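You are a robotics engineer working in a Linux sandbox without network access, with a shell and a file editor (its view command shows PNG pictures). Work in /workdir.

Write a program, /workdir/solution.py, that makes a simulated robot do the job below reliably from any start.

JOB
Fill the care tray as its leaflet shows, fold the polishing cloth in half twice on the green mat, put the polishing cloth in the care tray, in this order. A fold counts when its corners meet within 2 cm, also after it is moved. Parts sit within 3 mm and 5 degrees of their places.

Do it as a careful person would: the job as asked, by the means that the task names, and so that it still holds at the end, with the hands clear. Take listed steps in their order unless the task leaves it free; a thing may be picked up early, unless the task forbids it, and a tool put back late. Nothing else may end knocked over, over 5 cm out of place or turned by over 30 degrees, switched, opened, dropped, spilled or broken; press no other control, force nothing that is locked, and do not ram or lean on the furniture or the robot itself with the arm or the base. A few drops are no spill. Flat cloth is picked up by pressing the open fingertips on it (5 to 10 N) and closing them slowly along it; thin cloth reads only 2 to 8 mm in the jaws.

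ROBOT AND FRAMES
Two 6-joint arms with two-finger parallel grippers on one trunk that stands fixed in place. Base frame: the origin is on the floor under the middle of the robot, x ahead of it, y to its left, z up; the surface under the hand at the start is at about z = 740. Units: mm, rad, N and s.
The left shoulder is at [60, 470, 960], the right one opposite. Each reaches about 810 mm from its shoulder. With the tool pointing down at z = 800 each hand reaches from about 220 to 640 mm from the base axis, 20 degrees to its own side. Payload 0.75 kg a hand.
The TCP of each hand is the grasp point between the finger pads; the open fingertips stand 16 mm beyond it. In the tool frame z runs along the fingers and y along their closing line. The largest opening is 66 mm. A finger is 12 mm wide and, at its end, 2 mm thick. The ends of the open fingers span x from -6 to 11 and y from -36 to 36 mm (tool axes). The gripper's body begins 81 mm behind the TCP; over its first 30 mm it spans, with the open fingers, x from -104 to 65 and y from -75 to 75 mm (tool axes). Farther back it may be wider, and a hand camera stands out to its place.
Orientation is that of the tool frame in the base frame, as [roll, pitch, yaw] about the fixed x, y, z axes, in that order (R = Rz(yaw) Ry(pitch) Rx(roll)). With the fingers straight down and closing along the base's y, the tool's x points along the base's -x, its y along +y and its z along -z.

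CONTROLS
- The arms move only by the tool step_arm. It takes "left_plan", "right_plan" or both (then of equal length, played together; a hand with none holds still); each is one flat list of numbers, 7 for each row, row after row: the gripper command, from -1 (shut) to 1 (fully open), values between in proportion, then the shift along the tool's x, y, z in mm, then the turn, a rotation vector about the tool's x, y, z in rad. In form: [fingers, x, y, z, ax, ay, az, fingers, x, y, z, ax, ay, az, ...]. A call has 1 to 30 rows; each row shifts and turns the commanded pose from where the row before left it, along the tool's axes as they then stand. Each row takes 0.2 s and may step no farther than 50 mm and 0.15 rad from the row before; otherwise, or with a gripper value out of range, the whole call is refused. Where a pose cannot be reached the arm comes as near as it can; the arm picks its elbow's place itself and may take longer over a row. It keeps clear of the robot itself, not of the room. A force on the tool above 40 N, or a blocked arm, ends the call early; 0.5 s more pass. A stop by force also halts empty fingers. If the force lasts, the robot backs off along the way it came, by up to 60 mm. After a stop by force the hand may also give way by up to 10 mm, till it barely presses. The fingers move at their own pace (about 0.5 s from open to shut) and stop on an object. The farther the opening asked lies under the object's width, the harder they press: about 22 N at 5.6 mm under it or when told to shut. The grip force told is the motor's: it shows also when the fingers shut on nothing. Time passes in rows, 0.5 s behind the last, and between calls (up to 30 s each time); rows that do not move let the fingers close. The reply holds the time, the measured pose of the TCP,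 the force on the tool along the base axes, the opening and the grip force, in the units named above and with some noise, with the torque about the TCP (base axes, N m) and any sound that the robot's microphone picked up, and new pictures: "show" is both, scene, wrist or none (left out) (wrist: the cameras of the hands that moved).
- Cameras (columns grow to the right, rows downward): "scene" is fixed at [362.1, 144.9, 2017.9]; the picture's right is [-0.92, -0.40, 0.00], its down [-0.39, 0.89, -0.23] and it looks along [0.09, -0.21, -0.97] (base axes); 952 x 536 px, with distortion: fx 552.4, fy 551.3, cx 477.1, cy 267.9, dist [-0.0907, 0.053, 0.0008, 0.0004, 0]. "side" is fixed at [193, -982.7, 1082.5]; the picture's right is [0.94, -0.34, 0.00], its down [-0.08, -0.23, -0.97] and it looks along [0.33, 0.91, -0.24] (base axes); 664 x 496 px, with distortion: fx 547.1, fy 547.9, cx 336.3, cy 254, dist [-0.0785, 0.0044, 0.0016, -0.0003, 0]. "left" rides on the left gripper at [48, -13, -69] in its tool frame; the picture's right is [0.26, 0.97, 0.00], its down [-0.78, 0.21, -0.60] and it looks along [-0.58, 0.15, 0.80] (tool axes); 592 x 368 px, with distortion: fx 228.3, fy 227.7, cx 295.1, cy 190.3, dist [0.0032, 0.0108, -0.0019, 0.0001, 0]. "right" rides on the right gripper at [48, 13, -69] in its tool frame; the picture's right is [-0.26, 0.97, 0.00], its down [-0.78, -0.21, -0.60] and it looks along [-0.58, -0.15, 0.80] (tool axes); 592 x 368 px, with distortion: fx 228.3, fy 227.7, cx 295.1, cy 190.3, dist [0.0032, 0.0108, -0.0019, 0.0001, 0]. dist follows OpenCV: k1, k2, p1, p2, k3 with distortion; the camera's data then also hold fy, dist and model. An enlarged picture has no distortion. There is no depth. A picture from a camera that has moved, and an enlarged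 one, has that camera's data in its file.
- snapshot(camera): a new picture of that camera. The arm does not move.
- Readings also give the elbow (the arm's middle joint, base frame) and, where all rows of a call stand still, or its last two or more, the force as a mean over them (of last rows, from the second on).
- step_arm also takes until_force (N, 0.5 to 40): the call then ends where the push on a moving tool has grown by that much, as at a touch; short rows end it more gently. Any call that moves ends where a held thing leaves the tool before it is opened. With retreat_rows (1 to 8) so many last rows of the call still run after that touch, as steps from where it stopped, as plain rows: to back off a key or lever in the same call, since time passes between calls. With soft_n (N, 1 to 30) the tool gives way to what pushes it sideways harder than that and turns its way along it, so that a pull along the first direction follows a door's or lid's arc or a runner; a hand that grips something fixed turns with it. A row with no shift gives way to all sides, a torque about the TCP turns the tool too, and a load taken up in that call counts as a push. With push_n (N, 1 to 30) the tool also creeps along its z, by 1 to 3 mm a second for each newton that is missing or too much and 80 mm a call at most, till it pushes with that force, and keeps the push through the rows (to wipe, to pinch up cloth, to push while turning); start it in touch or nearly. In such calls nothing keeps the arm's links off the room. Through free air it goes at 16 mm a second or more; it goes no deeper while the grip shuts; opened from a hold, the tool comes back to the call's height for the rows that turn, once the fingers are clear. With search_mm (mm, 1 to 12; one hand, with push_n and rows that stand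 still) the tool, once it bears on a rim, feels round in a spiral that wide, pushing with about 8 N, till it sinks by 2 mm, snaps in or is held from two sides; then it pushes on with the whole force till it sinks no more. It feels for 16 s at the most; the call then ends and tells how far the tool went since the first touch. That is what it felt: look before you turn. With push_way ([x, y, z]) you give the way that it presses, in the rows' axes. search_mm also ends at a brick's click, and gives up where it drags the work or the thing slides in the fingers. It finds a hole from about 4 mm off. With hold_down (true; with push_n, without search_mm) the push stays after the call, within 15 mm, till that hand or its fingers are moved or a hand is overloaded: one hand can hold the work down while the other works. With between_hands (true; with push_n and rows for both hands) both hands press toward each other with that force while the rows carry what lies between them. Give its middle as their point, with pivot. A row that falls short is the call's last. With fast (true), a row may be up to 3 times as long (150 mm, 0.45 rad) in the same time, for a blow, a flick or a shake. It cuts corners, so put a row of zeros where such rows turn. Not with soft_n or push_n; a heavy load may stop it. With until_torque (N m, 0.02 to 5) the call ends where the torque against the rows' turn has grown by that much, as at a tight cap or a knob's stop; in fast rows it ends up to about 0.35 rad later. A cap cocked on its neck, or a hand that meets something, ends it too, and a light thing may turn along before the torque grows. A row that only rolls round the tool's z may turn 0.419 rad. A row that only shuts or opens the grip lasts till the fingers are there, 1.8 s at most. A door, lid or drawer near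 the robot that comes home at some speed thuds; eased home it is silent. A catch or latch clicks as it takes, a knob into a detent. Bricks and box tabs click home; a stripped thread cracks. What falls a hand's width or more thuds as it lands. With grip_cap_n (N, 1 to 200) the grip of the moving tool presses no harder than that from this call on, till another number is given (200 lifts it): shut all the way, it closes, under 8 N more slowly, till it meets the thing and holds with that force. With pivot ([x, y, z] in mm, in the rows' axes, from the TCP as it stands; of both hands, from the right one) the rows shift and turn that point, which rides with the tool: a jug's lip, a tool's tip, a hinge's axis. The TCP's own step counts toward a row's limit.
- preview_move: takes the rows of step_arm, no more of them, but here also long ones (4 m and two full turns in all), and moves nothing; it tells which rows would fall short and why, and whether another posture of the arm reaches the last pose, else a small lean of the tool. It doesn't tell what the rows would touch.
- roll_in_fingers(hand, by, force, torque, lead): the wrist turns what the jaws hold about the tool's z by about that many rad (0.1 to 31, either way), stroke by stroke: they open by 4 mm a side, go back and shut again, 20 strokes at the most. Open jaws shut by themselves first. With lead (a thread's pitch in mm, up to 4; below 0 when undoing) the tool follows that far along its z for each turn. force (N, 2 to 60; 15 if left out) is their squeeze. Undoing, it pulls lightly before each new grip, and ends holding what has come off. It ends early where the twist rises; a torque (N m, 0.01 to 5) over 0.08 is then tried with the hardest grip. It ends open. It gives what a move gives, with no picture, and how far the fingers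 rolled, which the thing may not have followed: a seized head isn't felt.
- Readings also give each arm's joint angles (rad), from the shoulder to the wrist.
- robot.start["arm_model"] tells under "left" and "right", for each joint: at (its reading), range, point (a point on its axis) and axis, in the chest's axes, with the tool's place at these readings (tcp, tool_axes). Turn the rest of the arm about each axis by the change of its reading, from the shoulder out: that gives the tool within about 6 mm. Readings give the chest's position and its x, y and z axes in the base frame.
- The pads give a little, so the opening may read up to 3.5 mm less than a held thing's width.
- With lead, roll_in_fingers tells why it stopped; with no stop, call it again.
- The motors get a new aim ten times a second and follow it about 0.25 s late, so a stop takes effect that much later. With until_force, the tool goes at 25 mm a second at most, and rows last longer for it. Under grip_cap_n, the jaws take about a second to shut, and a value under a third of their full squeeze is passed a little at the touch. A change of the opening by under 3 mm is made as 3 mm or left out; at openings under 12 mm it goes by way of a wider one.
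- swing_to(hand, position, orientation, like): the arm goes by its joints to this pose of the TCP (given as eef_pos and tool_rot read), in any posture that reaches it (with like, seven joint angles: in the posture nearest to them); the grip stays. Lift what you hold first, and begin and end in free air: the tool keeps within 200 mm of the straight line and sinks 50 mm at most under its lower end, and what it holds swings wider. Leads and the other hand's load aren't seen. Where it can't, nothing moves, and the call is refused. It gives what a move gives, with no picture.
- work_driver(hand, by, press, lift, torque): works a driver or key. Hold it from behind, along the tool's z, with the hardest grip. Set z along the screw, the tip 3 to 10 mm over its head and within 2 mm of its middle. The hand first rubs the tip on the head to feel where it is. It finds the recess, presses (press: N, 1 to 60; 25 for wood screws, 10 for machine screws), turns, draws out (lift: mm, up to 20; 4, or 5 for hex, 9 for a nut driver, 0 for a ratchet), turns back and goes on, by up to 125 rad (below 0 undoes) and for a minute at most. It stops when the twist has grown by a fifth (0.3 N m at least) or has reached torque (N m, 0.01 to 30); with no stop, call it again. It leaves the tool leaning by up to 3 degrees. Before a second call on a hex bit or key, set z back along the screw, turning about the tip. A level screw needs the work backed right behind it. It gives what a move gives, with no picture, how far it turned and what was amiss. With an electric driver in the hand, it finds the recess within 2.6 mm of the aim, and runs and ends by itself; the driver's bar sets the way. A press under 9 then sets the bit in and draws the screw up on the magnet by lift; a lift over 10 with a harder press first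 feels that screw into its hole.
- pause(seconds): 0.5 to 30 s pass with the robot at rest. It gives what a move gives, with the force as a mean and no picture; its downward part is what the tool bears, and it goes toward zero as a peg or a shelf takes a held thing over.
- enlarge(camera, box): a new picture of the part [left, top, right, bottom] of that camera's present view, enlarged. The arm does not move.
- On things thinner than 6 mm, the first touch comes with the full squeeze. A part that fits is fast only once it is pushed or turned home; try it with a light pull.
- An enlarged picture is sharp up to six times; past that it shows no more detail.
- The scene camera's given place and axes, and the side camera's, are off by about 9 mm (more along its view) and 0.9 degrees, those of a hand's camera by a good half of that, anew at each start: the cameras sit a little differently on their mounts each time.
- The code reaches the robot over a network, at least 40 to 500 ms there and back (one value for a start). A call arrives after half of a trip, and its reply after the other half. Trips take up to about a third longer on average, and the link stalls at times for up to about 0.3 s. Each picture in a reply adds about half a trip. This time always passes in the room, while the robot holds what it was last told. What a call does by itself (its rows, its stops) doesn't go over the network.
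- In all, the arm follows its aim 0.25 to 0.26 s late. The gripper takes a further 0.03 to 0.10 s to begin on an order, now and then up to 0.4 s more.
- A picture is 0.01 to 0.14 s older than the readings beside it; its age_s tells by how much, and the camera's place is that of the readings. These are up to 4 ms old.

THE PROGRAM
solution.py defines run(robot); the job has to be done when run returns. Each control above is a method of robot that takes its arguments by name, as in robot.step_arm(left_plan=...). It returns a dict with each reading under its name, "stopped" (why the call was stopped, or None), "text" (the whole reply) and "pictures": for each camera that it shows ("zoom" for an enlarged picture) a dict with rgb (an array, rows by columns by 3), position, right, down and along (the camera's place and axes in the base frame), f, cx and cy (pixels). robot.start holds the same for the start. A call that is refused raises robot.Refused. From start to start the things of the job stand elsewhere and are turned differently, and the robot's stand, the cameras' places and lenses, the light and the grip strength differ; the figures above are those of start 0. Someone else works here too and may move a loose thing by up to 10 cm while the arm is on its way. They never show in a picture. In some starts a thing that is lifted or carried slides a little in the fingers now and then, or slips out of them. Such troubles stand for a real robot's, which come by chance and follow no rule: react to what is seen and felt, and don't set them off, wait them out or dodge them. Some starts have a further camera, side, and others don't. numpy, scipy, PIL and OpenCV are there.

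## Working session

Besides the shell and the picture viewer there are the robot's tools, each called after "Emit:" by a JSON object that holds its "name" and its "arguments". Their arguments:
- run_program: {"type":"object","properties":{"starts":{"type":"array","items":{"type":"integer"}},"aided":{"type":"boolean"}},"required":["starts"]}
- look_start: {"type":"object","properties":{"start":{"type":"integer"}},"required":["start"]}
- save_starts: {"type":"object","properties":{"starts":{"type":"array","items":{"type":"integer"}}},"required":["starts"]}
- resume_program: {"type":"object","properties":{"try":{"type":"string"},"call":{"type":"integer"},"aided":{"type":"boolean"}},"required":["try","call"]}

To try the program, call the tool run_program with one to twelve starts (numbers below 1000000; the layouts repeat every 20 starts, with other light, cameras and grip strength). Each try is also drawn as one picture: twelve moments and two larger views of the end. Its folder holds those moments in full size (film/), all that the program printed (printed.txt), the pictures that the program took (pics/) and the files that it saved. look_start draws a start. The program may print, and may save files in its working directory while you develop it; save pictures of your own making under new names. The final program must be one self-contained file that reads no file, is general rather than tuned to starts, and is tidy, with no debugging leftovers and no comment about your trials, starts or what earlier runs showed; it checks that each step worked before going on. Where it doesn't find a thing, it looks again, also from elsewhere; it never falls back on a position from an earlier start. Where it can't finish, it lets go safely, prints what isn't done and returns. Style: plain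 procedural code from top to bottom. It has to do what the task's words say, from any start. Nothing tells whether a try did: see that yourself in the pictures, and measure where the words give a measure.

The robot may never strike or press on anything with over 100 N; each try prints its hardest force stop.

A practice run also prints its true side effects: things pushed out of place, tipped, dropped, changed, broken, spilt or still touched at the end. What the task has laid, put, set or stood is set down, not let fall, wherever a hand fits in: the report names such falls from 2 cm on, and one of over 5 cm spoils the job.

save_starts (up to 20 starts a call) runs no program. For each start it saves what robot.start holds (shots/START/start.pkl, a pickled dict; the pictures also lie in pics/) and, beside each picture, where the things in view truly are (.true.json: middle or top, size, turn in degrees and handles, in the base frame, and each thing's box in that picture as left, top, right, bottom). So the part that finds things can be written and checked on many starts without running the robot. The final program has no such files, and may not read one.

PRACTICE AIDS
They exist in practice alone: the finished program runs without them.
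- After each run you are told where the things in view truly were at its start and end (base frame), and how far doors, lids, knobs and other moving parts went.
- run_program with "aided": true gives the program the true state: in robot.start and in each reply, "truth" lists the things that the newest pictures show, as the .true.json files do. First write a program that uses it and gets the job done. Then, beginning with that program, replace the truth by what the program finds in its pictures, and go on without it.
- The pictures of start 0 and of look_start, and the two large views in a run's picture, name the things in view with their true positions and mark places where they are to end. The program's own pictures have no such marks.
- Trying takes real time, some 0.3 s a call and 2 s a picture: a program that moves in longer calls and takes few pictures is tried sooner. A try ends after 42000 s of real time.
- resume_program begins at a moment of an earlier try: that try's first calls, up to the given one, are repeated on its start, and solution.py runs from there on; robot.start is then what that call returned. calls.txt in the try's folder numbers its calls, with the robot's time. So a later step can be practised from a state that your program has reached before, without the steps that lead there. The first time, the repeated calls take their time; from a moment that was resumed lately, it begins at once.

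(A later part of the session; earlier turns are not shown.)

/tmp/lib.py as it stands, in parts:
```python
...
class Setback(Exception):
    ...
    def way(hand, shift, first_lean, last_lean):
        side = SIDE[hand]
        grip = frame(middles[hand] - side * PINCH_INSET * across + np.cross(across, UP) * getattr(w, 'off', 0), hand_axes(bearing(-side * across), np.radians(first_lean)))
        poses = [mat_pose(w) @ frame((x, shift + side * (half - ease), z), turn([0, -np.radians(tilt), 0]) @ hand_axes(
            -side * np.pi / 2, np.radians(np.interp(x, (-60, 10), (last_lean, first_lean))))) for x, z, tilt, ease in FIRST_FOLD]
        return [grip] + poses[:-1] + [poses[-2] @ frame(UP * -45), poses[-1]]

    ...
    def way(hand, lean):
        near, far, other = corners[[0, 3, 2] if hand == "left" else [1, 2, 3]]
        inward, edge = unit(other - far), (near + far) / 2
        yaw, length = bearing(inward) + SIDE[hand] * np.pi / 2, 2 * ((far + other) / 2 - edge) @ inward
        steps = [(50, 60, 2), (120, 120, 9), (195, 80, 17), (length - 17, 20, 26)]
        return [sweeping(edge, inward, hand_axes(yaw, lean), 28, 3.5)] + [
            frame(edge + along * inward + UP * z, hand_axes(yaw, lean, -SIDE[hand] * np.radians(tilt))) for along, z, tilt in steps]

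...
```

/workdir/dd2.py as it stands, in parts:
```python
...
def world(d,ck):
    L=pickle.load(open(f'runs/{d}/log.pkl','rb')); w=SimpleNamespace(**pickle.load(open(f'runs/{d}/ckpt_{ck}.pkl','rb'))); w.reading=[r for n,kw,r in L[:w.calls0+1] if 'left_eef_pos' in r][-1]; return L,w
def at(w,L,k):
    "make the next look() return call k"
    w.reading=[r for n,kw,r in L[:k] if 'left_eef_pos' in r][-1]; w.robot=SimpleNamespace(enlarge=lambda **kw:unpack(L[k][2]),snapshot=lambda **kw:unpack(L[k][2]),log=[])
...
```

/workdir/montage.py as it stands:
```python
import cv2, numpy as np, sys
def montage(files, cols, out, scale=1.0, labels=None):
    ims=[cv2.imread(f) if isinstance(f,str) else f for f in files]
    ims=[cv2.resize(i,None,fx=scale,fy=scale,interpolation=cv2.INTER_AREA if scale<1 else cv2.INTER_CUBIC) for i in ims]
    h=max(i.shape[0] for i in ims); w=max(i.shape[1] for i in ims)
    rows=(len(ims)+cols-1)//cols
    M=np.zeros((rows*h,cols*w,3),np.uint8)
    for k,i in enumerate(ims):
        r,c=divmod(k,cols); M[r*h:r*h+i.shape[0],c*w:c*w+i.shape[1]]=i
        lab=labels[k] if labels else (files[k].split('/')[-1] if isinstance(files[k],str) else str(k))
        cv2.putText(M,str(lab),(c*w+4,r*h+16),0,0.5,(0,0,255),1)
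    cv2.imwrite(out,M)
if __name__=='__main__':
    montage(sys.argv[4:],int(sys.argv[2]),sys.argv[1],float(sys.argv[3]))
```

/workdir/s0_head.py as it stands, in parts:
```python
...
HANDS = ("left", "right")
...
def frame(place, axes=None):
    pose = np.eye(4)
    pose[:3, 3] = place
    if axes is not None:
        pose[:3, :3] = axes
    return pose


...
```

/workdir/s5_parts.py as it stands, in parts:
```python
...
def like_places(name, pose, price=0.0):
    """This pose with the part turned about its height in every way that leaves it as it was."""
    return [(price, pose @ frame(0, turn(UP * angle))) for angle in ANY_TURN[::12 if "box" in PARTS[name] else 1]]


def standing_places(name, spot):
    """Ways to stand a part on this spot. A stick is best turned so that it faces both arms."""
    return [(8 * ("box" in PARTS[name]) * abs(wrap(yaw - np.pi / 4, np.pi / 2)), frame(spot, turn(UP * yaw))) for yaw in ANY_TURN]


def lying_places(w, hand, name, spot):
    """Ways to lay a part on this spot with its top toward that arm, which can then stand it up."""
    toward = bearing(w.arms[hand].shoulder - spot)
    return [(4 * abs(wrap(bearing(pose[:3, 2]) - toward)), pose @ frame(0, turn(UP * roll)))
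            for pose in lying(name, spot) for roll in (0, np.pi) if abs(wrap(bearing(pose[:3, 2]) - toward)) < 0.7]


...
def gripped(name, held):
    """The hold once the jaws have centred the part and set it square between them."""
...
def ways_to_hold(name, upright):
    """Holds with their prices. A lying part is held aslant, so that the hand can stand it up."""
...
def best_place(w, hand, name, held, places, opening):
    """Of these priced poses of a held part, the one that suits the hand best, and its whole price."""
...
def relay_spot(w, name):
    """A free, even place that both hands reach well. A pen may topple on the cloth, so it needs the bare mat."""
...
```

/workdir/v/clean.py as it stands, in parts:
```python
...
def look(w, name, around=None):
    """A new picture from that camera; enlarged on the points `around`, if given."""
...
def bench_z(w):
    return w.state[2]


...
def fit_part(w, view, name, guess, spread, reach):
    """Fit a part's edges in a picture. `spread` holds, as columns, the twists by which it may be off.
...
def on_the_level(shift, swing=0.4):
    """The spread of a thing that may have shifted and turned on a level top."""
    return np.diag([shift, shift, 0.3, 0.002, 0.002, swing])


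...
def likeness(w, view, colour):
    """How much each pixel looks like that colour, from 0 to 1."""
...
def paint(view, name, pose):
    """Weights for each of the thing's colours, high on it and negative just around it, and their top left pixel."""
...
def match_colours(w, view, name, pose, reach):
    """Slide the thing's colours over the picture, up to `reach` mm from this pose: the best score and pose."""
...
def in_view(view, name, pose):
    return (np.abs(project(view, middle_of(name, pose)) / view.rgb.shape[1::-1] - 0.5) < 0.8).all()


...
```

View /workdir/v/a.png

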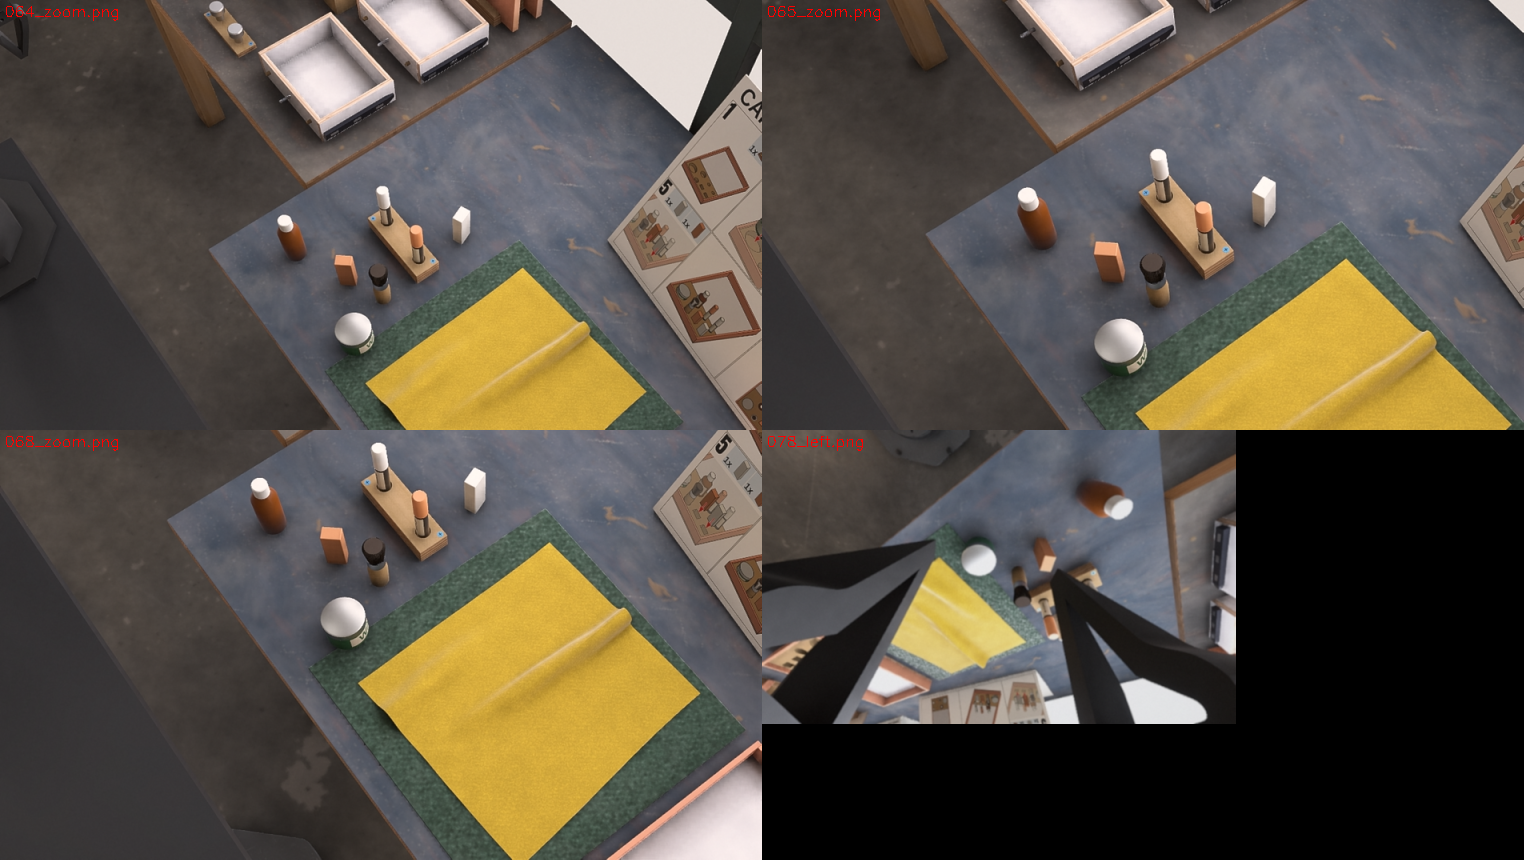

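```bash
cd /workdir && for n in "polish tin" "wax brush" "oil bottle" "beech pen" "white pen" "beech stick" "white stick" stand; do echo -n "$n: "; for d in runs/{082,089,096,097,098,104}_*; do grep -m1 "seen $n" $d/notes.txt | awk '{print $NF}' ; done | sort -n | tr '\n' ' '; echo; done
cat > d73.py <<'E'
from dd2 import *
L,w=world('104_start460','step1')
for k,(n,kw,r) in enumerate(L):
    if k in (48,49,50,53): 
        at(w,L,k); view=look(w,'scene',np.array([[0,0,740.],[10,10,740]]))
        for z in (0,2,3.6):
            pose=frame([408,78,bench_z(w)+z])
            if not in_view(view,'polish tin',pose): continue
            p,e=fit_part(w,view,'polish tin',pose,on_the_level(3),3)
            print(k,z,p[:3,3],round(e,2),match_colours(w,view,'polish tin',p,0)[0])
        ws,c=paint(view,'polish tin',p)
        for col,wt in ws.items():
            sl=(slice(c[1],c[1]+wt.shape[0]),slice(c[0],c[0]+wt.shape[1]))
            t=(view.tint-w.casts['scene'])[sl][wt>0]
            print('   ',col,np.percentile(t,[10,50,90],axis=0).ravel(),'in',likeness(w,view,col)[sl][wt>0].mean(),'around',likeness(w,view,col)[sl][wt<0].mean())
E
python3 d73.py
```

```text
polish tin: 0.26 0.45 0.53 0.57 0.58 0.59 0.6 0.61 0.61 0.65 0.67 0.68 0.69 0.69 0.71 0.71 0.71 0.72 0.72 0.72 0.74 0.74 0.74 0.74 0.74 0.75 0.76 0.76 0.76 0.77 0.77 0.78 0.78 0.78 0.78 0.78 0.79 0.8 0.8 0.8 0.8 0.8 0.81 0.81 0.81 0.81 0.81 0.82 0.84 0.84 0.84 0.89 
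wax brush: 0.64 0.67 0.68 0.69 0.71 0.71 0.72 0.73 0.73 0.73 0.73 0.73 0.73 0.73 0.73 0.74 0.74 0.74 0.74 0.74 0.74 0.74 0.74 0.75 0.75 0.75 0.76 0.76 0.76 0.76 0.76 0.76 0.76 0.76 0.76 0.77 0.78 0.78 0.78 0.79 0.79 0.79 0.79 0.79 0.8 0.8 0.81 0.81 0.82 0.82 0.82 0.84 
oil bottle: 0.59 0.63 0.64 0.64 0.65 0.65 0.68 0.68 0.68 0.69 0.7 0.7 0.7 0.7 0.71 0.71 0.71 0.71 0.72 0.72 0.72 0.72 0.72 0.72 0.73 0.74 0.74 0.74 0.74 0.75 0.76 0.76 0.76 0.77 0.77 0.77 0.78 0.78 0.79 0.79 0.79 0.79 0.79 0.8 0.8 0.8 0.81 0.81 0.81 0.82 0.88 0.88 
beech pen: 0.31 0.31 0.45 0.48 0.5 0.5 0.51 0.54 0.54 0.56 0.57 0.58 0.59 0.59 0.59 0.59 0.59 0.6 0.61 0.61 0.62 0.62 0.63 0.63 0.64 0.64 0.64 0.65 0.66 0.67 0.67 0.67 0.67 0.68 0.68 0.69 0.69 0.69 0.69 0.69 0.71 0.71 0.71 0.72 0.72 0.73 0.74 0.75 0.75 0.76 0.78 0.8 
white pen: 0.65 0.68 0.7 0.71 0.72 0.74 0.75 0.76 0.76 0.77 0.77 0.77 0.78 0.78 0.78 0.79 0.8 0.8 0.8 0.81 0.81 0.81 0.81 0.82 0.82 0.82 0.83 0.83 0.83 0.84 0.84 0.84 0.84 0.84 0.85 0.85 0.85 0.85 0.85 0.85 0.85 0.85 0.85 0.85 0.85 0.86 0.86 0.87 0.87 0.87 0.88 0.89 
beech stick: 0.47 0.57 0.57 0.63 0.66 0.67 0.71 0.71 0.72 0.75 0.75 0.75 0.77 0.77 0.78 0.78 0.78 0.78 0.79 0.79 0.79 0.8 0.8 0.8 0.81 0.81 0.82 0.82 0.82 0.82 0.83 0.83 0.84 0.84 0.84 0.84 0.84 0.85 0.85 0.85 0.85 0.85 0.85 0.86 0.86 0.86 0.86 0.86 0.88 0.88 0.91 0.92 
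white stick: 0.47 0.7 0.73 0.74 0.75 0.76 0.76 0.78 0.78 0.78 0.78 0.79 0.79 0.79 0.8 0.8 0.8 0.8 0.81 0.82 0.82 0.83 0.83 0.83 0.83 0.84 0.84 0.84 0.84 0.85 0.86 0.86 0.86 0.86 0.87 0.87 0.87 0.87 0.88 0.88 0.88 0.88 0.88 0.88 0.88 0.9 0.9 0.91 0.92 0.92 0.92 0.95 
stand: 0.6 0.6 0.62 0.64 0.65 0.67 0.68 0.68 0.69 0.7 0.7 0.7 0.71 0.71 0.72 0.72 0.72 0.73 0.73 0.73 0.73 0.73 0.73 0.73 0.74 0.74 0.74 0.74 0.75 0.75 0.75 0.75 0.75 0.75 0.75 0.75 0.75 0.75 0.76 0.76 0.76 0.76 0.76 0.76 0.76 0.76 0.77 0.78 0.79 0.79 0.81 0.81 Traceback (most recent call last):
  File "/workdir/d73.py", line 5, in <module>
    at(w,L,k); view=look(w,'scene',np.array([[0,0,740.],[10,10,740]]))
                    ~~~~^^^^^^^^^^^^^^^^^^^^^^^^^^^^^^^^^^^^^^^^^^^^^^
  File "<string>", line 450, in look
KeyError: 'zoom'
```

```bash
cd /workdir && sed -i 's/if k in (48,49,50,53): /if k in (49,50,51,53) and n=="enlarge":/' d73.py && python3 d73.py; cat dh.py | head -30; cat replay.py devhook.py
```

```text
import dd2
from dd2 import *
from collections import defaultdict
from multiprocessing import Pool
import copy
dd2.note=lambda *a:None
S=pickle.load(open('v/holds.pkl','rb'))
def setup(s):
    w=SimpleNamespace(**copy.deepcopy(s['w'])); w.reading=s['reading']
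    v=make_view(dict(s['pic'],rgb=cv2.imdecode(s['pic']['png'],1)[:,:,::-1]),s['hand']); v.pose=s['pose'].copy(); v.joints=s['joints']
    v.hidden=np.unpackbits(s['hidden'])[:v.hidden.size].reshape(v.hidden.shape)>0
    return w,v
def err(s,w,v,held):
    return middle_of(s['name'],v.pose@np.linalg.inv(w.arms[s['hand']].lens)@held)-s['true']
def table(rows):
    D=defaultdict(list)
    for s,e in rows: D[(s['name'],s['kind'])].append(e)
    for k in sorted(D):
        e=np.array(D[k]); print(k,len(e),'z',np.percentile(e[:,2],[0,10,50,90,100]).round(1),'xy max',np.linalg.norm(e[:,:2],axis=1).max().round(1))
import pickle, cv2, numpy as np, importlib.util, glob
from montage import montage
np.set_printoptions(precision=2, suppress=True, linewidth=170)
class End(BaseException): pass
def rundir(r): return r if isinstance(r,str) else glob.glob(f'/workdir/runs/{r:03d}_*')[0]
def unpack(r):
    r=dict(r); r['pictures']={c:dict(p,rgb=cv2.imdecode(p['png'],1)[:,:,::-1].copy()) for c,p in r['pictures'].items()}; return r
class Replay:
    replaying=True
    class Refused(Exception): pass
    def __init__(s,run):
        s.log=pickle.load(open(rundir(run)+'/log.pkl','rb')); s.start=unpack(s.log[0][2]); s.i=0
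    def __getattr__(s,name):
        def f(**kw):
            s.i+=1
            if s.i>=len(s.log) or s.log[s.i][0]!=name: raise End(f'diverged at {s.i}: {name}')
            return unpack(s.log[s.i][2])
        return f
def module(path='/workdir/solution.py'):
    spec=importlib.util.spec_from_file_location('sol',path); m=importlib.util.module_from_spec(spec); spec.loader.exec_module(m); return m
def draw(im,pts,col=(0,0,255),r=1):
    for u in np.reshape(pts,(-1,2)):
        if np.isfinite(u).all() and abs(u).max()<1e4: cv2.circle(im,(int(round(u[0]*16)),int(round(u[1]*16))),int(r*16),col,-1,cv2.LINE_AA,4)
    return im
def bgr(view): return view.rgb[:,:,::-1].copy()


# ================================================================ development only
import pickle as _pickle, time as _time, traceback as _tb
np.set_printoptions(precision=2, suppress=True, linewidth=170)
import builtins as _b
def note(*a): _b.print(*a, file=open('notes.txt', 'a'))
class _Logger:
    def __init__(s, robot):
        s._r = robot; s.start = robot.start; s.Refused = robot.Refused; s.log = [('start', {}, s._pack(robot.start))]
    def _pack(s, r):
        d = dict(r); d['pictures'] = {}
        for c, p in (r.get('pictures') or {}).items():
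            p = dict(p); p['png'] = cv2.imencode('.png', p.pop('rgb')[:, :, ::-1], [cv2.IMWRITE_PNG_COMPRESSION, 1])[1]; d['pictures'][c] = p
        return d
    def __getattr__(s, name):
        def f(**kw):
            r = getattr(s._r, name)(**kw)
            if r.get('stopped') and 'as was asked' not in r['stopped']: note('   !!', len(s.log), r['stopped'][:110])
            s.log.append((name, kw, s._pack(r))); return r
        return f
def _truth(r): return {t['name'].replace('touch up ', '').replace('filler ', '') + ('_top' if 'top' in t else ''): t for t in r.get('truth', [])}
_run = run
def run(robot):
    if getattr(robot, 'replaying', False) is True: return _run(robot)
    lg = _Logger(robot); t = _time.process_time()
    try: _run(lg)
    except Exception: _tb.print_exc()
    finally:
        _pickle.dump(lg.log, open('log.pkl', 'wb')); print('cpu', round(_time.process_time() - t, 1))
def _save(w, name):
    d = dict(vars(w)); n = len(w.robot.log) - 1 + getattr(w, 'calls0', 0); d.pop('robot'); d.pop('reading'); d['calls0'] = n
    _pickle.dump(d, open(f'ckpt_{name}.pkl', 'wb')); note('checkpoint', name, 'after call', n)
def _load(robot, run, name):
    import glob
    w = SimpleNamespace(**_pickle.load(open(glob.glob(f'/workdir/runs/{run}/ckpt_{name}.pkl')[0], 'rb')))
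    w.robot, w.reading = robot, robot.start
    for a in w.arms.values(): vars(a).setdefault('holds', None); vars(a).setdefault('held', None); vars(a).setdefault('load', 0.0); vars(a).setdefault('barred', []); vars(a).setdefault('trail', [])
    vars(w).setdefault('scooped_again', False); vars(w).setdefault('casts', {}); vars(w).setdefault('misses', [])
    return w
def _snap(w, cam='scene', around=None):
    if around is None: return call(w, 'snapshot', camera=cam)
    v = make_view(w.sidepic, cam) if cam == 'side' else w.lenses[cam]
    v.pose = v.told
    px = project(v, around); size = np.array(v.rgb.shape[1::-1]); half = size / 2 * np.clip((np.ptp(px, axis=0) / size).max(), 1 / 6, 0.9)
    mid = np.clip((px.min(0) + px.max(0)) / 2, half, size - half)
    return call(w, 'enlarge', camera=cam, box=[float(x) for x in np.r_[mid - half, mid + half]])
def _state(w, hands=HANDS):
    return ' '.join(f"{h[0]}: p{true_pose(w, h)[:3, 3].round(1)} F{np.array(w.reading[h + '_force'])} gap {w.reading[h + '_finger_gap']} {w.reading[h + '_finger_force']}" for h in hands)
def _mine(w, r, p):
    m = _truth(r).get('green mat_top'); w.true_mat = m['top'] if m else w.true_mat
    return carry(mat_pose(w), np.array(p, float) - w.true_mat + [0, 0, 2])
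def _corners(w, tag=''):
    r = _snap(w, 'scene', carry(mat_pose(w), oblong((0, -100, 0), (200, 330), 2)[:, 0])); c = _truth(r).get('polishing cloth')
    if c is None: note(tag, 'cloth not seen'); return None
    C = _mine(w, r, c['own_corners']); w.hull = _mine(w, r, c['corners']); note(tag, C.round().astype(int).tolist(), 'hull', w.hull[:, :2].round().astype(int).tolist(), c['top_z'], c['lies_open']); return C
def _side(w):
    if w.sidepic is not None: _snap(w, 'side', carry(mat_pose(w), oblong((0, -100, 50), (200, 200), 2)[:, 0]))

def _last_truth(w):
    for _, _, r in w.robot.log[::-1]:
        if r.get('pictures'): return r
def _judge(w, tag, snap=False):
    if 'truth' not in w.robot.start: return
    if snap: _snap(w, 'scene', carry(mat_pose(w), oblong((0, 0, 0), (200, 220), 2)[:, 0]))
    r = _last_truth(w); c = _truth(r).get('polishing cloth')
    if c is None: note(tag, 'cloth not seen'); return
    C = _mine(w, r, c['own_corners']); d = lambda a, b: (C[a] - C[b]).round().astype(int).tolist(); n = lambda a, b: round(float(np.linalg.norm(C[a] - C[b])))
    if tag == 'FOLD1': note(tag, 'gaps', n(0, 3), n(1, 2), d(0, 3), d(1, 2), 'top', c['top_z'])
    else: note(tag, 'worst', max(n(a, b) for a in range(4) for b in range(a)), 'from FR: NR', d(1, 2), 'NL', d(0, 2), 'FL', d(3, 2), 'top', c['top_z'])
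    if tag == 'BAY': note('   hull in bay', (carry(np.linalg.inv(tray_pose(w)), _mine(w, r, c['corners']))[:, :2] - BAY_MIDDLE).round().tolist())
def _hang(w):
    if 'truth' not in w.robot.start: return
    r = _snap(w, 'scene', carry(mat_pose(w), oblong((0, 0, 80), (200, 220), 2)[:, 0])); c = _truth(r).get('polishing cloth')
    if c is None: return
    C = _mine(w, r, c['own_corners']); note('   HANG near, far', [round(true_pose(w, h)[2, 3] - C[k, 2]) for h, k in (('left', 0), ('left', 3), ('right', 1), ('right', 2))])
def _fake(w):
    w.seated = list(PARTS); w.parts = {n: hole_pose(w, n) for n in PARTS}
    for _, _, r in w.robot.log:
        m = _truth(r).get('green mat_top')
        if m: w.true_mat = m['top']

def _film(w, hand):
    if not getattr(w, 'film', False): return
    p = true_pose(w, hand)[:3, 3]; note('   film', _state(w, [hand]))
    _snap(w, 'side', np.array([p + (x, y, z) for x in (-110, 110) for y in (-60, 60) for z in (min(-90, 730 - p[2]), 50)])); _snap(w, hand); _judge(w, '   now')
def _sidepic(w):
    import json
    d = json.load(open('/workdir/runs/033_start12/pics/000_side.json')); L = _pickle.load(open('/workdir/runs/033_start12/log.pkl', 'rb'))
    p = dict(L[0][2]['pictures']['side']); p['rgb'] = cv2.imdecode(p['png'], 1); w.sidepic = p; w.film = True

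def _start_no():
    import os
    return int(os.getcwd().split('start')[-1].split('_')[0])
def _own(w):
    r = _snap(w, 'scene', carry(mat_pose(w), oblong((-60, 0, 0), (140, 200), 2)[:, 0])); c = _truth(r).get('polishing cloth')
    return _mine(w, r, c['own_corners'])

def _close0(w, hand):
    if getattr(w, 'close', False): look(w, hand, carry(true_pose(w, hand), [(x, y, 0) for x in (-25, 25) for y in (-45, 45)]))

_PEEKS = []
def _peek(w, hand, edge, inward, v):
    _PEEKS.append((edge, inward, v.pose, v.focal, v.centre, v.rgb, v.hidden, w.casts[hand])); _pickle.dump(_PEEKS, open('peeks.pkl', 'wb'))
def _shot(w, hand):
    look(w, hand, carry(true_pose(w, hand), [(x, y, z) for x in (-25, 25) for y in (-70, 70) for z in (-10, 40)]))
def _limit(w):
    T = _truth(w.robot.start); m = w.true_mat; lim = 99
    for n, t in T.items():
        if n in PARTS and t['centre'][0] < m[0] + 25 + max(0, 467 - m[0]) - 30 + t['size'][0] / 2: lim = min(lim, t['centre'][1] - t['size'][0] / 2 - 5 - (m[1] + 150))
    w.pull_limit = lim; note('pull limit', lim)

_RIDGES = []
def _ridge(w, hand):
    v = look(w, hand, carry(true_pose(w, hand), [(x, y, 0) for x in (-10, 35) for y in (-30, 30)]))
    _RIDGES.append((hand, true_pose(w, hand), v.pose, v.focal, v.centre, cv2.imencode('.png', v.rgb)[1], np.packbits(v.hidden), w.casts[hand])); _pickle.dump(_RIDGES, open('ridges.pkl', 'wb'))

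_CORN = []
def _keep_corner(w, v, corner, tag):
    r = _last_truth(w); c = _truth(r).get('polishing cloth') if r else None
    C = carry(np.linalg.inv(corner), _mine(w, r, c['own_corners'])) if c else None
    _CORN.append(dict(tag=tag, kind='y90', corner=corner, pose=v.pose, focal=v.focal, centre=v.centre, png=cv2.imencode('.png', v.rgb)[1], hidden=np.packbits(v.hidden), cast=w.casts[v.name], C=C))
    _pickle.dump(_CORN, open('corn.pkl', 'wb'))
    if c: note('   corner', C[:, :2].round().astype(int).tolist())

if '_close' not in globals(): _close = _close0

class _Hybrid:
    """Replays the logged replies of calls first+1..last, then hands over to the robot."""
    def __init__(s, robot, run, first, last):
        L = _pickle.load(open(f'/workdir/runs/{run}/log.pkl', 'rb')); s._r, s.Refused, s.log = robot, robot.Refused, robot.log
        un = lambda r: dict(r, pictures={c: dict(p, rgb=cv2.imdecode(p['png'], 1)[:, :, ::-1]) for c, p in r['pictures'].items()})
        s.todo = [(n, un(r)) for n, _, r in L[first + 1:last + 1]]; s.start = dict(un(L[first][2]), truth=L[0][2].get('truth', []))
    def __getattr__(s, name):
        def f(**kw):
            if s.todo:
                n, r = s.todo.pop(0); assert n == name, (n, name); return r
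            return getattr(s._r, name)(**kw)
        return f
def _hybrid(robot, run, step):
    import re as _re
    w = _load(robot, run, step); L = _pickle.load(open(f'/workdir/runs/{run}/log.pkl', 'rb'))
    last = min(range(w.calls0, len(L)), key=lambda k: abs(L[k][2].get('time_s', -1e9) - robot.start['time_s'])); note('hybrid', w.calls0, last)
    w.robot = _Hybrid(robot, run, w.calls0, last); w.reading = next(L[k][2] for k in range(w.calls0, 0, -1) if 'left_eef_pos' in L[k][2])
    return wTraceback (most recent call last):
  File "/workdir/d73.py", line 11, in <module>
    ws,c=paint(view,'polish tin',p)
                                 ^
NameError: name 'p' is not defined. Did you mean: 'np'?
```

```bash
cd /workdir && cat > d73.py <<'E'
from dd2 import *
L,w=world('104_start460','step1')
for k in (50,51,53):
        at(w,L,k); view=look(w,'scene',np.array([[0,0,740.],[10,10,740]]))
        for z in (0,2,3.6):
            pose=frame([408,78,bench_z(w)+z])
            p,e=fit_part(w,view,'polish tin',pose,on_the_level(3),3)
            print(k,z,p[:3,3],round(e,2),match_colours(w,view,'polish tin',p,0)[0])
        ws,c=paint(view,'polish tin',p)
        for col,wt in ws.items():
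            sl=(slice(c[1],c[1]+wt.shape[0]),slice(c[0],c[0]+wt.shape[1]))
            t=(view.tint-w.casts['scene'])[sl][wt>0]
            print('   ',col,np.percentile(t,[10,50,90],axis=0).ravel(),'in',likeness(w,view,col)[sl][wt>0].mean(),'around',likeness(w,view,col)[sl][wt<0].mean())
E
python3 d73.py; cat runs/104_start465/notes.txt | cut -c1-220 | sed -n '/step3/,$p'
```

```text
50 0 [407.36  75.13 739.25] 0.79 0.50000477
50 2 [407.02  74.39 741.24] 0.72 0.504531
50 3.6 [407.89  77.15 742.87] 0.39 0.48283017
    green [-0.34 -0.17 -0.26 -0.07  0.16 -0.03  0.37  0.23  0.06] in 0.20115268 around 0.37040827
    white [0.14 0.19 0.09 0.41 0.2  0.11 0.61 0.21 0.15] in 0.85863197 around 0.053465217
51 0 [407.29  74.91 739.25] 0.81 0.5043572
51 2 [406.97  74.34 741.24] 0.68 0.50287145
51 3.6 [408.    77.96 742.87] 0.39 0.5368594
    green [-0.32 -0.18 -0.26 -0.04  0.15 -0.04  0.37  0.23  0.08] in 0.20626089 around 0.19313182
    white [0.04 0.18 0.09 0.4  0.2  0.11 0.61 0.21 0.16] in 0.8411748 around 0.044669498
53 0 [407.35  74.98 739.25] 0.83 0.5116704
53 2 [407.07  74.53 741.24] 0.61 0.51111114
53 3.6 [408.11  78.06 742.87] 0.37 0.51656026
    green [-0.33 -0.18 -0.24 -0.03  0.17 -0.03  0.37  0.23  0.09] in 0.19012477 around 0.2308679
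    white [0.04 0.18 0.09 0.41 0.2  0.11 0.61 0.21 0.17] in 0.839103 around 0.04743287
checkpoint step3 after call 108
   tray [-0.04  0.64 -0.04]
   seen white stick 0.86 [-0.08 -0.09 -0.  ]
   seen beech stick 0.89 [-0.11 -0.13 -0.  ]
   seen white pen 0.87 [-0.14 -0.15 -0.  ]
   seen beech pen 0.56 [-0.09 -0.09  0.  ]
   seen oil bottle 0.82 [ 0.01 -0.13 -0.01]
oil bottle left moved [-0.2  -1.74 -0.27] 0.92 lean 12.0 yaw 12.0 spare 398 room 88.8
   miss [0.65 0.08 0.31]
   shut l: p[292.8 398.2 774. ] F[ 0.9 -0.6  0.9] gap 29.4 31.1
   !! 118 stopped in row 7 (left hand): the held thing left the tool; the commanded pose is now the measured one
SETBACK the oil bottle slipped out of the left hand 119
   tray [ 0.05  0.02 -0.  ]
   seen white stick 0.86 [ 0.07 -0.23 -0.  ]
   seen beech stick 0.87 [ 0.03 -0.19 -0.  ]
   seen white pen 0.87 [ 0.03 -0.23 -0.  ]
   seen beech pen 0.56 [ 0.14 -0.37 -0.  ]
   seen oil bottle 0.0 
   hunt oil bottle [302.24 254.41 740.14] 0.91 [  0.62   0.78   0.   364.51 227.4  756.13]
oil bottle left moved [-0.07  0.46 -1.2 ] 0.97 lean 0.0 yaw 52.0 spare 215 room 8.0
   miss [0.55 1.13 0.35]
   shut l: p[390.5 261.1 751.9] F[-0.8  0.7  4. ] gap 29.7 32.9
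   !! 130 stopped in row 7 (left hand): the held thing left the tool; the commanded pose is now the measured one
SETBACK the oil bottle slipped out of the left hand 131
   tray [-0.09  0.02 -0.01]
   seen white stick 0.87 [-0.   -0.09 -0.  ]
   seen beech stick 0.89 [-0.07 -0.07 -0.  ]
   seen white pen 0.87 [-0.06 -0.1  -0.  ]
   seen beech pen 0.58 [-0.09  0.06  0.  ]
   seen oil bottle 0.13 [11.36 10.72  0.  ]
   hunt oil bottle [349.43 218.1  740.16] 0.85 [  0.62   0.78   0.   364.4  211.56 756.13]
SETBACK the oil bottle seems to be out of reach 137
   tray [-0.   -0.03 -0.  ]
   seen white stick 0.86 [-0.05 -0.12 -0.  ]
   seen beech stick 0.9 [-0.07 -0.12 -0.  ]
   seen white pen 0.89 [-0.1  -0.07  0.  ]
   seen beech pen 0.58 [-0.23  0.03  0.  ]
   seen oil bottle 0.52 [-0.03 -0.01 -0.05]
SETBACK the oil bottle seems to be out of reach 140
   tray [ 0.06  0.03 -0.01]
   seen white stick 0.85 [ 0.04 -0.18 -0.01]
   seen beech stick 0.9 [-0.03 -0.16 -0.  ]
   seen white pen 0.9 [-0.01 -0.2  -0.  ]
   seen beech pen 0.59 [ 0.01 -0.1  -0.  ]
   seen oil bottle 0.31 [ 0.   -0.15 -0.05]
   hunt oil bottle [364.37 211.55 756.08] 0.31 [ -0.    -0.     1.   421.18 262.72 740.2 ]
   hunt oil bottle [331.02 128.88 740.2 ] 0.4 [ -0.66  -0.75  -0.   411.87 265.13 756.19]
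   hunt oil bottle [328.5  408.87 740.2 ] 0.31 [  0.62   0.78   0.   364.39 211.27 756.16]
   hunt oil bottle [611.01 131.39 740.2 ] 0.43 [  0.    -0.     1.   755.14  60.15 740.2 ]
   hunt oil bottle [608.49 411.38 740.2 ] 0.18 [  0.    -0.     1.   601.64 441.78 740.19]
   hunt oil bottle [ 333.53 -151.11  740.2 ] 0.3 [   0.     -0.      1.    314.12 -251.82  762.2 ]
   hunt oil bottle [ 613.52 -148.6   740.2 ] 0.36 [  0.     0.     1.   738.95 -74.23 740.2 ]
   hunt oil bottle [ 336.04 -431.1   740.2 ] 0.34 [   1.      0.01   -0.    312.5  -572.64  756.19]
   hunt oil bottle [ 616.03 -428.59  740.2 ] 0.29 [  -0.     -0.      1.    751.85 -311.68  740.2 ]
   hunt left oil bottle [755.14  60.15 740.2 ] 0.12 [ -0.86   0.51  -0.   957.97   8.2  756.17]
   hunt left oil bottle [364.37 211.55 756.08] 0.1 [  0.03   1.    -0.   438.87 289.68 756.2 ]
   hunt left oil bottle [331.02 128.88 740.2 ] 0.31 [ -0.53  -0.85  -0.   402.43 266.92 756.23]
   hunt left oil bottle [328.5  408.87 740.2 ] 0.18 [  0.     0.     1.   363.59 238.43 740.19]
   hunt left oil bottle [611.01 131.39 740.2 ] 0.14 [ -0.97   0.24  -0.   792.97  82.34 756.19]
checkpoint step4 after call 165
```

```bash
cd /workdir && cat mkck.py; python3 mkck.py 104_start465 137 2>&1 | tail -3; ls runs/104_start465/pics | grep png | tail -48 | tr '\n' ' '
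```

```text
# mkck.py RUN_START call : replay a run offline up to that call and save the world as ckpt_at.pkl
import pickle,sys,numpy as np,cv2
d=sys.argv[1]; src=open(f'runs/{d}/solution.py').read(); G={}; exec(src[:src.index('_begin, _persist')],G)
L=pickle.load(open(f'runs/{d}/log.pkl','rb'))
K=int(sys.argv[2]) if sys.argv[2].isdigit() else max(i for i,(n,kw,r) in enumerate(L) if n=='step_arm' and len(kw.get('right_plan',[]))==28 and abs(kw['right_plan'][-7]-(64/66-1))<1e-6)-2
def unpack(r):
    r=dict(r); r['pictures']={c:dict(p,rgb=cv2.imdecode(p['png'],1)[:,:,::-1]) for c,p in r['pictures'].items()}; return r
class Done(BaseException): pass
W=[]
class R:
    Refused=type('Refused',(Exception,),{}); start=unpack(L[0][2]); log=[0]
    def __getattr__(s,n):
        def f(**kw):
            k=len(s.log)
            if k>K:
                w=dict(vars(W[0])); w.pop('robot'); w.pop('reading'); w['calls0']=K; w['true_mat']=next(t['top'] for t in L[0][2]['truth'] if t['name']=='green mat'); w['step_no']=0
                pickle.dump(w,open(f'runs/{d}/ckpt_at.pkl','wb')); print(d,'saved at',K); sys.stdout.flush(); import os; os._exit(0)
            assert L[k][0]==n,(k,n,L[k][0]); s.log.append(0); return unpack(L[k][2])
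        return f
for n in ('note','_state','_close','_judge'): G[n]=lambda *a:''
G['_hang']=lambda w:w.robot.enlarge()
b=G['begin']; G['begin']=lambda r:(W.append(b(r)),W[0])[1]
G['run'](R())
Trying again: the oil bottle slipped out of the left hand.
Trying again: the oil bottle seems to be out of reach.
104_start465 saved at 137
065_zoom.png 068_zoom.png 075_zoom.png 085_zoom.png 091_zoom.png 094_zoom.png 098_zoom.png 100_zoom.png 101_zoom.png 102_zoom.png 105_zoom.png 111_zoom.png 119_zoom.png 125_zoom.png 128_zoom.png 132_zoom.png 134_zoom.png 135_zoom.png 136_zoom.png 138_zoom.png 146_zoom.png 147_zoom.png 149_zoom.png 150_zoom.png 152_zoom.png 160_zoom.png 161_zoom.png 162_zoom.png 163_zoom.png 164_zoom.png 165_zoom.png 166_zoom.png 167_zoom.png 168_zoom.png 169_zoom.png 170_zoom.png 172_zoom.png 173_zoom.png 174_zoom.png 175_zoom.png 176_zoom.png 177_zoom.png 178_zoom.png 181_left.png 184_left.png 188_left.png 191_left.png 195_left.png 
```

```bash
cd /workdir && cat > d74.py <<'E'
from dd2 import *
L,w=world('104_start465','at'); w.misses=[]
name='oil bottle'; print(w.parts[name]); print(w.parts['stand'][:3,3]); print({n:p[:3,3] for n,p in w.parts.items()})
at(w,L,135); 
k=[k for k in range(130,138) if L[k][0]=='enlarge']; print(k)
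at(w,L,k[-1]); spot=relay_spot(w,name); print(spot)
for laying in (False,True):
  for hand in HANDS:
    goals=lying_places(w,hand,name,spot) if laying else standing_places(name,spot)
    print(laying,hand)
    for price, held in sorted(ways_to_hold(name, False), key=lambda way: way[0]):
        t,place=best_place(w,hand,name,held,like_places(name,w.parts[name]),16)
        p=best_place(w,hand,name,gripped(name,held),goals,9)[0]
        g=np.linalg.inv(held)
        if np.isfinite(t) or 0: print('  ',round(price,1),'h',g[2,3].round(),'lean',np.degrees(np.arctan2(g[0,2],-g[2,2])).round(),round(t,1),round(p,1))
E
python3 d74.py; python3 montage.py v/a.png 2 0.8 runs/104_start465/pics/{152_zoom,160_zoom,163_zoom,164_zoom}.png
```

```text
[[ -0.     0.78   0.62 364.4 ]
 [ -0.    -0.62   0.78 211.56]
 [  1.    -0.     0.   756.13]
 [  0.     0.     0.     1.  ]]
[450.4  265.06 739.78]
{'stand': array([450.4 , 265.06, 739.78]), 'white stick': array([425.99, 373.86, 739.75]), 'beech stick': array([528.31, 287.6 , 739.74]), 'white pen': array([449.83, 305.79, 743.78]), 'beech pen': array([450.7 , 225.14, 743.78]), 'polish tin': array([ 303.13, -250.43,  746.18]), 'wax brush': array([ 288.73, -312.57,  746.18]), 'oil bottle': array([364.4 , 211.56, 756.13])}
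[133, 134, 135, 136, 137]
[317.39 -25.21 743.78]
False left
   6.0 h 43.0 lean 104.0 14.2 inf
   8.0 h 43.0 lean 120.0 2.2 inf
   8.8 h 43.0 lean -110.0 2.7 inf
   9.5 h 44.0 lean 132.0 2.2 inf
   10.0 h 55.0 lean 120.0 5.9 inf
   10.8 h 55.0 lean -110.0 16.2 inf
   11.2 h 44.0 lean -130.0 2.7 inf
   11.5 h 56.0 lean 132.0 3.8 inf
   13.2 h 56.0 lean -130.0 3.8 inf
False right
True left
   6.0 h 43.0 lean 104.0 14.2 inf
   8.0 h 43.0 lean 120.0 2.2 inf
   8.8 h 43.0 lean -110.0 2.7 inf
   9.5 h 44.0 lean 132.0 2.2 inf
   10.0 h 55.0 lean 120.0 5.9 inf
   10.8 h 55.0 lean -110.0 16.2 inf
   11.2 h 44.0 lean -130.0 2.7 inf
   11.5 h 56.0 lean 132.0 3.8 inf
   13.2 h 56.0 lean -130.0 3.8 inf
True right
```

View /workdir/v/a.png

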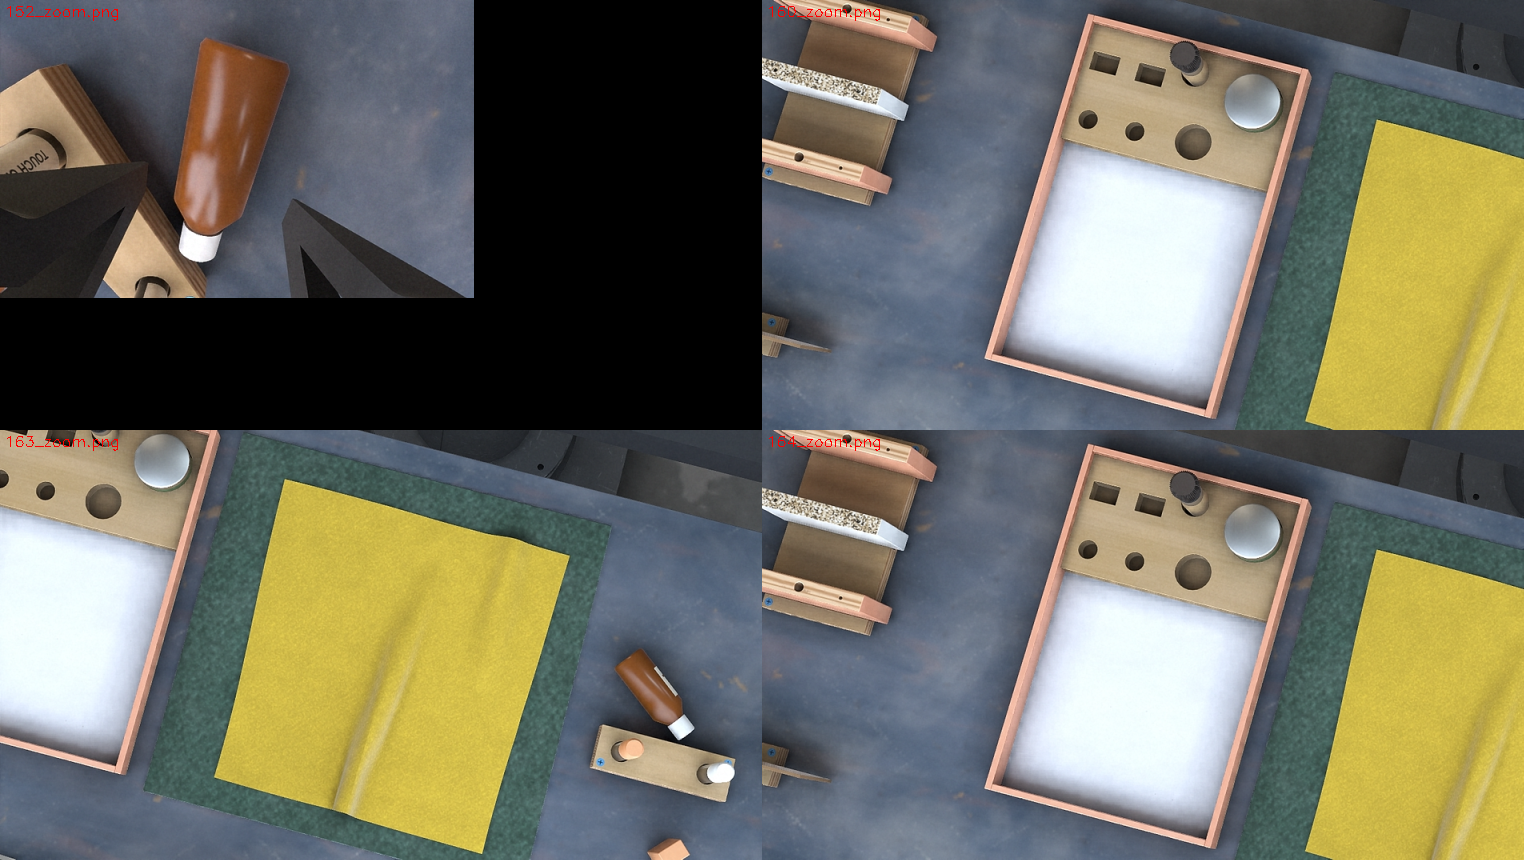

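```bash
cd /workdir && for d in runs/{081,082,086,087,088,089,096,097,098,103,104}_*; do [ -f $d/printed.txt ] || continue; s=$(grep -E "Trying|Stopped" $d/printed.txt | grep -vE "cloth|upper layer" | sed 's/Trying again: //; s/Not done.*//' | tr '\n' ' '); echo "${d##*/}: $s"; done 2>/dev/null | grep -v ': $' | cut -c1-330; ls -d runs/{081,082,086,087,088,089,096,097,098,103,104}_* 2>/dev/null | wc -l
```

```text
082_start160: the polish tin is not where it was. the polish tin is not where it was. the polish tin is not where it was. 
082_start161: the white stick did not go into its hole. 
082_start164: the beech pen is not where it was. a pose was out of reach. a pose was out of reach. a pose was out of reach. a pose was out of reach. a pose was out of reach. a pose was out of reach. a pose was out of reach. 
082_start168: the beech pen is not where it was. the beech pen had to be turned round. the white pen is not where it was. the white pen had to be turned round. 
082_start171: the polish tin slipped out of the left hand. 
082_start172: the polish tin slipped out of the right hand. the polish tin is not where it was. the polish tin is not where it was. the polish tin is not where it was. the polish tin is not where it was. 
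089_start190: the polish tin slipped out of the left hand. the oil bottle slipped out of the left hand. the oil bottle slipped out of the left hand. the white stick slipped out of the left hand. 
096_start405: the oil bottle did not go into its hole. the oil bottle slipped out of the right hand. the oil bottle had to be turned round. the oil bottle slipped out of the right hand. 
097_start402: the white stick does not sit in its hole. 
097_start407: the polish tin slipped out of the left hand. 
098_start413: the polish tin slipped out of the right hand. 
098_start425: the wax brush had come out of its hole. 
104_start461: the polish tin is not where it was. 
104_start463: the polish tin slipped out of the right hand. 
104_start464: the oil bottle did not go into its hole. the oil bottle did not go into its hole. 
104_start465: the oil bottle slipped out of the left hand. the oil bottle slipped out of the left hand. the oil bottle seems to be out of reach. the oil bottle seems to be out of reach. 
57
```

```bash
cd /workdir && cat runs/104_start464/notes.txt | cut -c1-200 | sed -n '/step3/,/step4/p'
```

```text
checkpoint step3 after call 137
   tray [ 0.62 -0.42  0.04]
   seen white stick 0.83 [-0.02  0.09 -0.  ]
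   seen beech stick 0.5 [ 0.01  0.12 -0.01]
   seen white pen 0.84 [-0.07  0.1  -0.  ]
   seen beech pen 0.52 [ 0.04 -0.04  0.  ]
   seen oil bottle 0.83 [-0.04  0.04 -0.  ]
oil bottle left moved [ 0.78  0.72 -0.15] 0.94 lean 12.0 yaw -46.0 spare 293 room 65.0
   miss [ 0.49  0.71 -0.21]
   shut l: p[299.8 206.  772.9] F[1.7 0.1 5.2] gap 29.5 28.6
   hold [-0.37  1.04 -0.87] tilt [-0.7  -0.84  0.15] 0.74
   down [-0.69 -1.6  -0.42] [-0.47  0.29  0.  ] l: p[360.3  -3.4 775.8] F[-0.4 -0.9  3.5] gap 29.5 27.4
oil bottle right moved [-1.69  4.43  0.66] 0.74 lean 12.0 yaw 60.0 spare 93 room 123.7
   miss [ 0.13 -0.4   0.68]
   shut r: p[359.6   2.4 777.2] F[-2.  -1.9  4.2] gap 29.5 27.7
   hold [-2.   -1.68  1.45] tilt [ 0.82 -3.27 -0.17] 0.76
   holes True [-0.8   0.27  0.42]
   went [-0.02  0.01 14.03] [0.4, -0.1, 0.4]
   hold [ 2.41 -0.11 -0.44] tilt [-0.14  3.77  0.08] 0.77
   holes True [ 0.63 -0.11  0.2 ]
   went [ 0.49 -0.29 14.13] [1.9, -0.3, 2.6]
   hold [ 1.31  0.07 -0.1 ] tilt [-0.08  1.96  0.04] 0.8
   holes True [-0.8   0.36  0.08]
   went [ 0.58  1.04 14.17] [0.7, -0.7, 3.0]
   hold [ 1.03  0.12 -0.26] tilt [-0.06  1.73  0.03] 0.76
   holes True [ 0.45 -0.19  0.1 ]
   went [ 1.32  0.76 14.21] [0.5, 0.4, 3.5]
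   hold [0.4  0.03 0.  ] tilt [-0.05  0.64  0.02] 0.76
   holes True [-0.29 -0.16  0.15]
   went [ 1.77  0.86 13.92] [-0.2, 0.3, 2.7]
   hold [ 0.56 -0.02 -0.21] tilt [0.01 0.75 0.  ] 0.74
   holes True [-0.25  0.62 -0.07]
   went [-0.04 -0.   14.03] [-0.4, 1.3, 3.2]
   hold [ 0.82 -0.26 -0.29] tilt [ 0.16  1.31 -0.04] 0.71
   down [ 0.38  0.79 -1.25] [-0.08 -0.2   0.  ] r: p[360.1   1.4 776.7] F[-1.4 -1.7  4.4] gap 29.5 27.8
SETBACK the oil bottle did not go into its hole 195
   tray [ 0.86 -0.7   0.02]
   seen white stick 0.83 [ 0.16  0.18 -0.  ]
   seen beech stick 0.49 [0.08 0.11 0.  ]
   seen white pen 0.83 [ 0.04  0.2  -0.  ]
   seen beech pen 0.53 [ 0.   -0.11 -0.  ]
   seen oil bottle 0.66 [-2.54 -7.65  0.  ]
oil bottle right moved [0.16 3.95 0.9 ] 0.75 lean 12.0 yaw 59.0 spare 98 room 118.6
   miss [-0.4  -3.27 -0.88]
   shut r: p[362.5  -3.8 778.1] F[-1.  -0.8  2.5] gap 29.5 26.7
   hold [-2.58 -1.13  1.51] tilt [ 0.03 -4.27 -0.01] 0.62
   holes True [-0.49  0.28  0.51]
   went [ 0.21 -0.13 14.51] [-0.3, 0.0, 0.5]
   hold [ 0.68 -0.77 -0.73] tilt [ 0.32  0.8  -0.04] 0.73
   holes True [ 0.34 -0.17  0.11]
   went [ 1.15  0.81 14.18] [0.7, 0.3, 1.9]
   hold [3.29 0.44 0.32] tilt [-0.37  4.46  0.08] 0.72
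   holes True [-0.23  0.35  0.06]
   went [ 0.52 -0.25 13.78] [0.0, 0.3, 1.6]
   hold [ 1.18  0.11 -0.23] tilt [-0.02  1.86  0.  ] 0.77
   holes True [-0.58  0.16  0.03]
   went [ 0.91 -0.1  13.88] [0.7, -0.1, 3.0]
   hold [ 0.97  0.07 -0.13] tilt [-0.18  1.59  0.05] 0.77
   holes True [ 0.41 -0.16 -0.01]
   went [ 0.78  1.76 14.12] [1.8, 0.5, 1.7]
   hold [ 0.8   0.19 -0.15] tilt [-0.23  1.04  0.06] 0.66
   holes True [0.27 0.11 0.15]
   went [ 0.31 -0.08 13.83] [-0.1, 0.2, 1.5]
   hold [ 1.2  -0.43 -0.59] tilt [ 0.51  1.66 -0.18] 0.71
   down [ 1.14 -0.09 -1.05] [ 0.19 -0.08  0.  ] r: p[361.7   1.7 778.2] F[-1.6 -1.2  3.7] gap 29.5 26.2
SETBACK the oil bottle did not go into its hole 241
   tray [ 0.32 -0.45  0.09]
   seen white stick 0.84 [ 0.01  0.1  -0.  ]
   seen beech stick 0.49 [-0.01  0.03 -0.  ]
   seen white pen 0.84 [0.   0.05 0.  ]
   seen beech pen 0.55 [0.02 0.05 0.  ]
   seen oil bottle 0.65 [-2.93 -4.03 -0.  ]
oil bottle right moved [-1.07  0.89  0.01] 0.73 lean 12.0 yaw 62.0 spare 96 room 120.6
   miss [ 1.04 -0.46 -0.25]
   shut r: p[358.3  -3.2 777.2] F[-1.2  0.4  2.2] gap 29.5 27.7
   hold [ 0.69  0.2  -0.14] tilt [-0.34  0.25  0.07] 0.8
   holes True [-0.2   0.61  0.36]
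   went [-0.82 -0.45  9.89] [1.2, 0.1, -2.0]
   more [0.13 1.28 2.2 ] [-0.5, -0.6, 0.8]
   hold [-0.28 -0.51 -0.22] tilt [ 0.5  -0.43 -0.11] 0.89
   SEAT oil bottle [0.57 0.66 0.28] 0.7 0.68
checkpoint step4 after call 259
```

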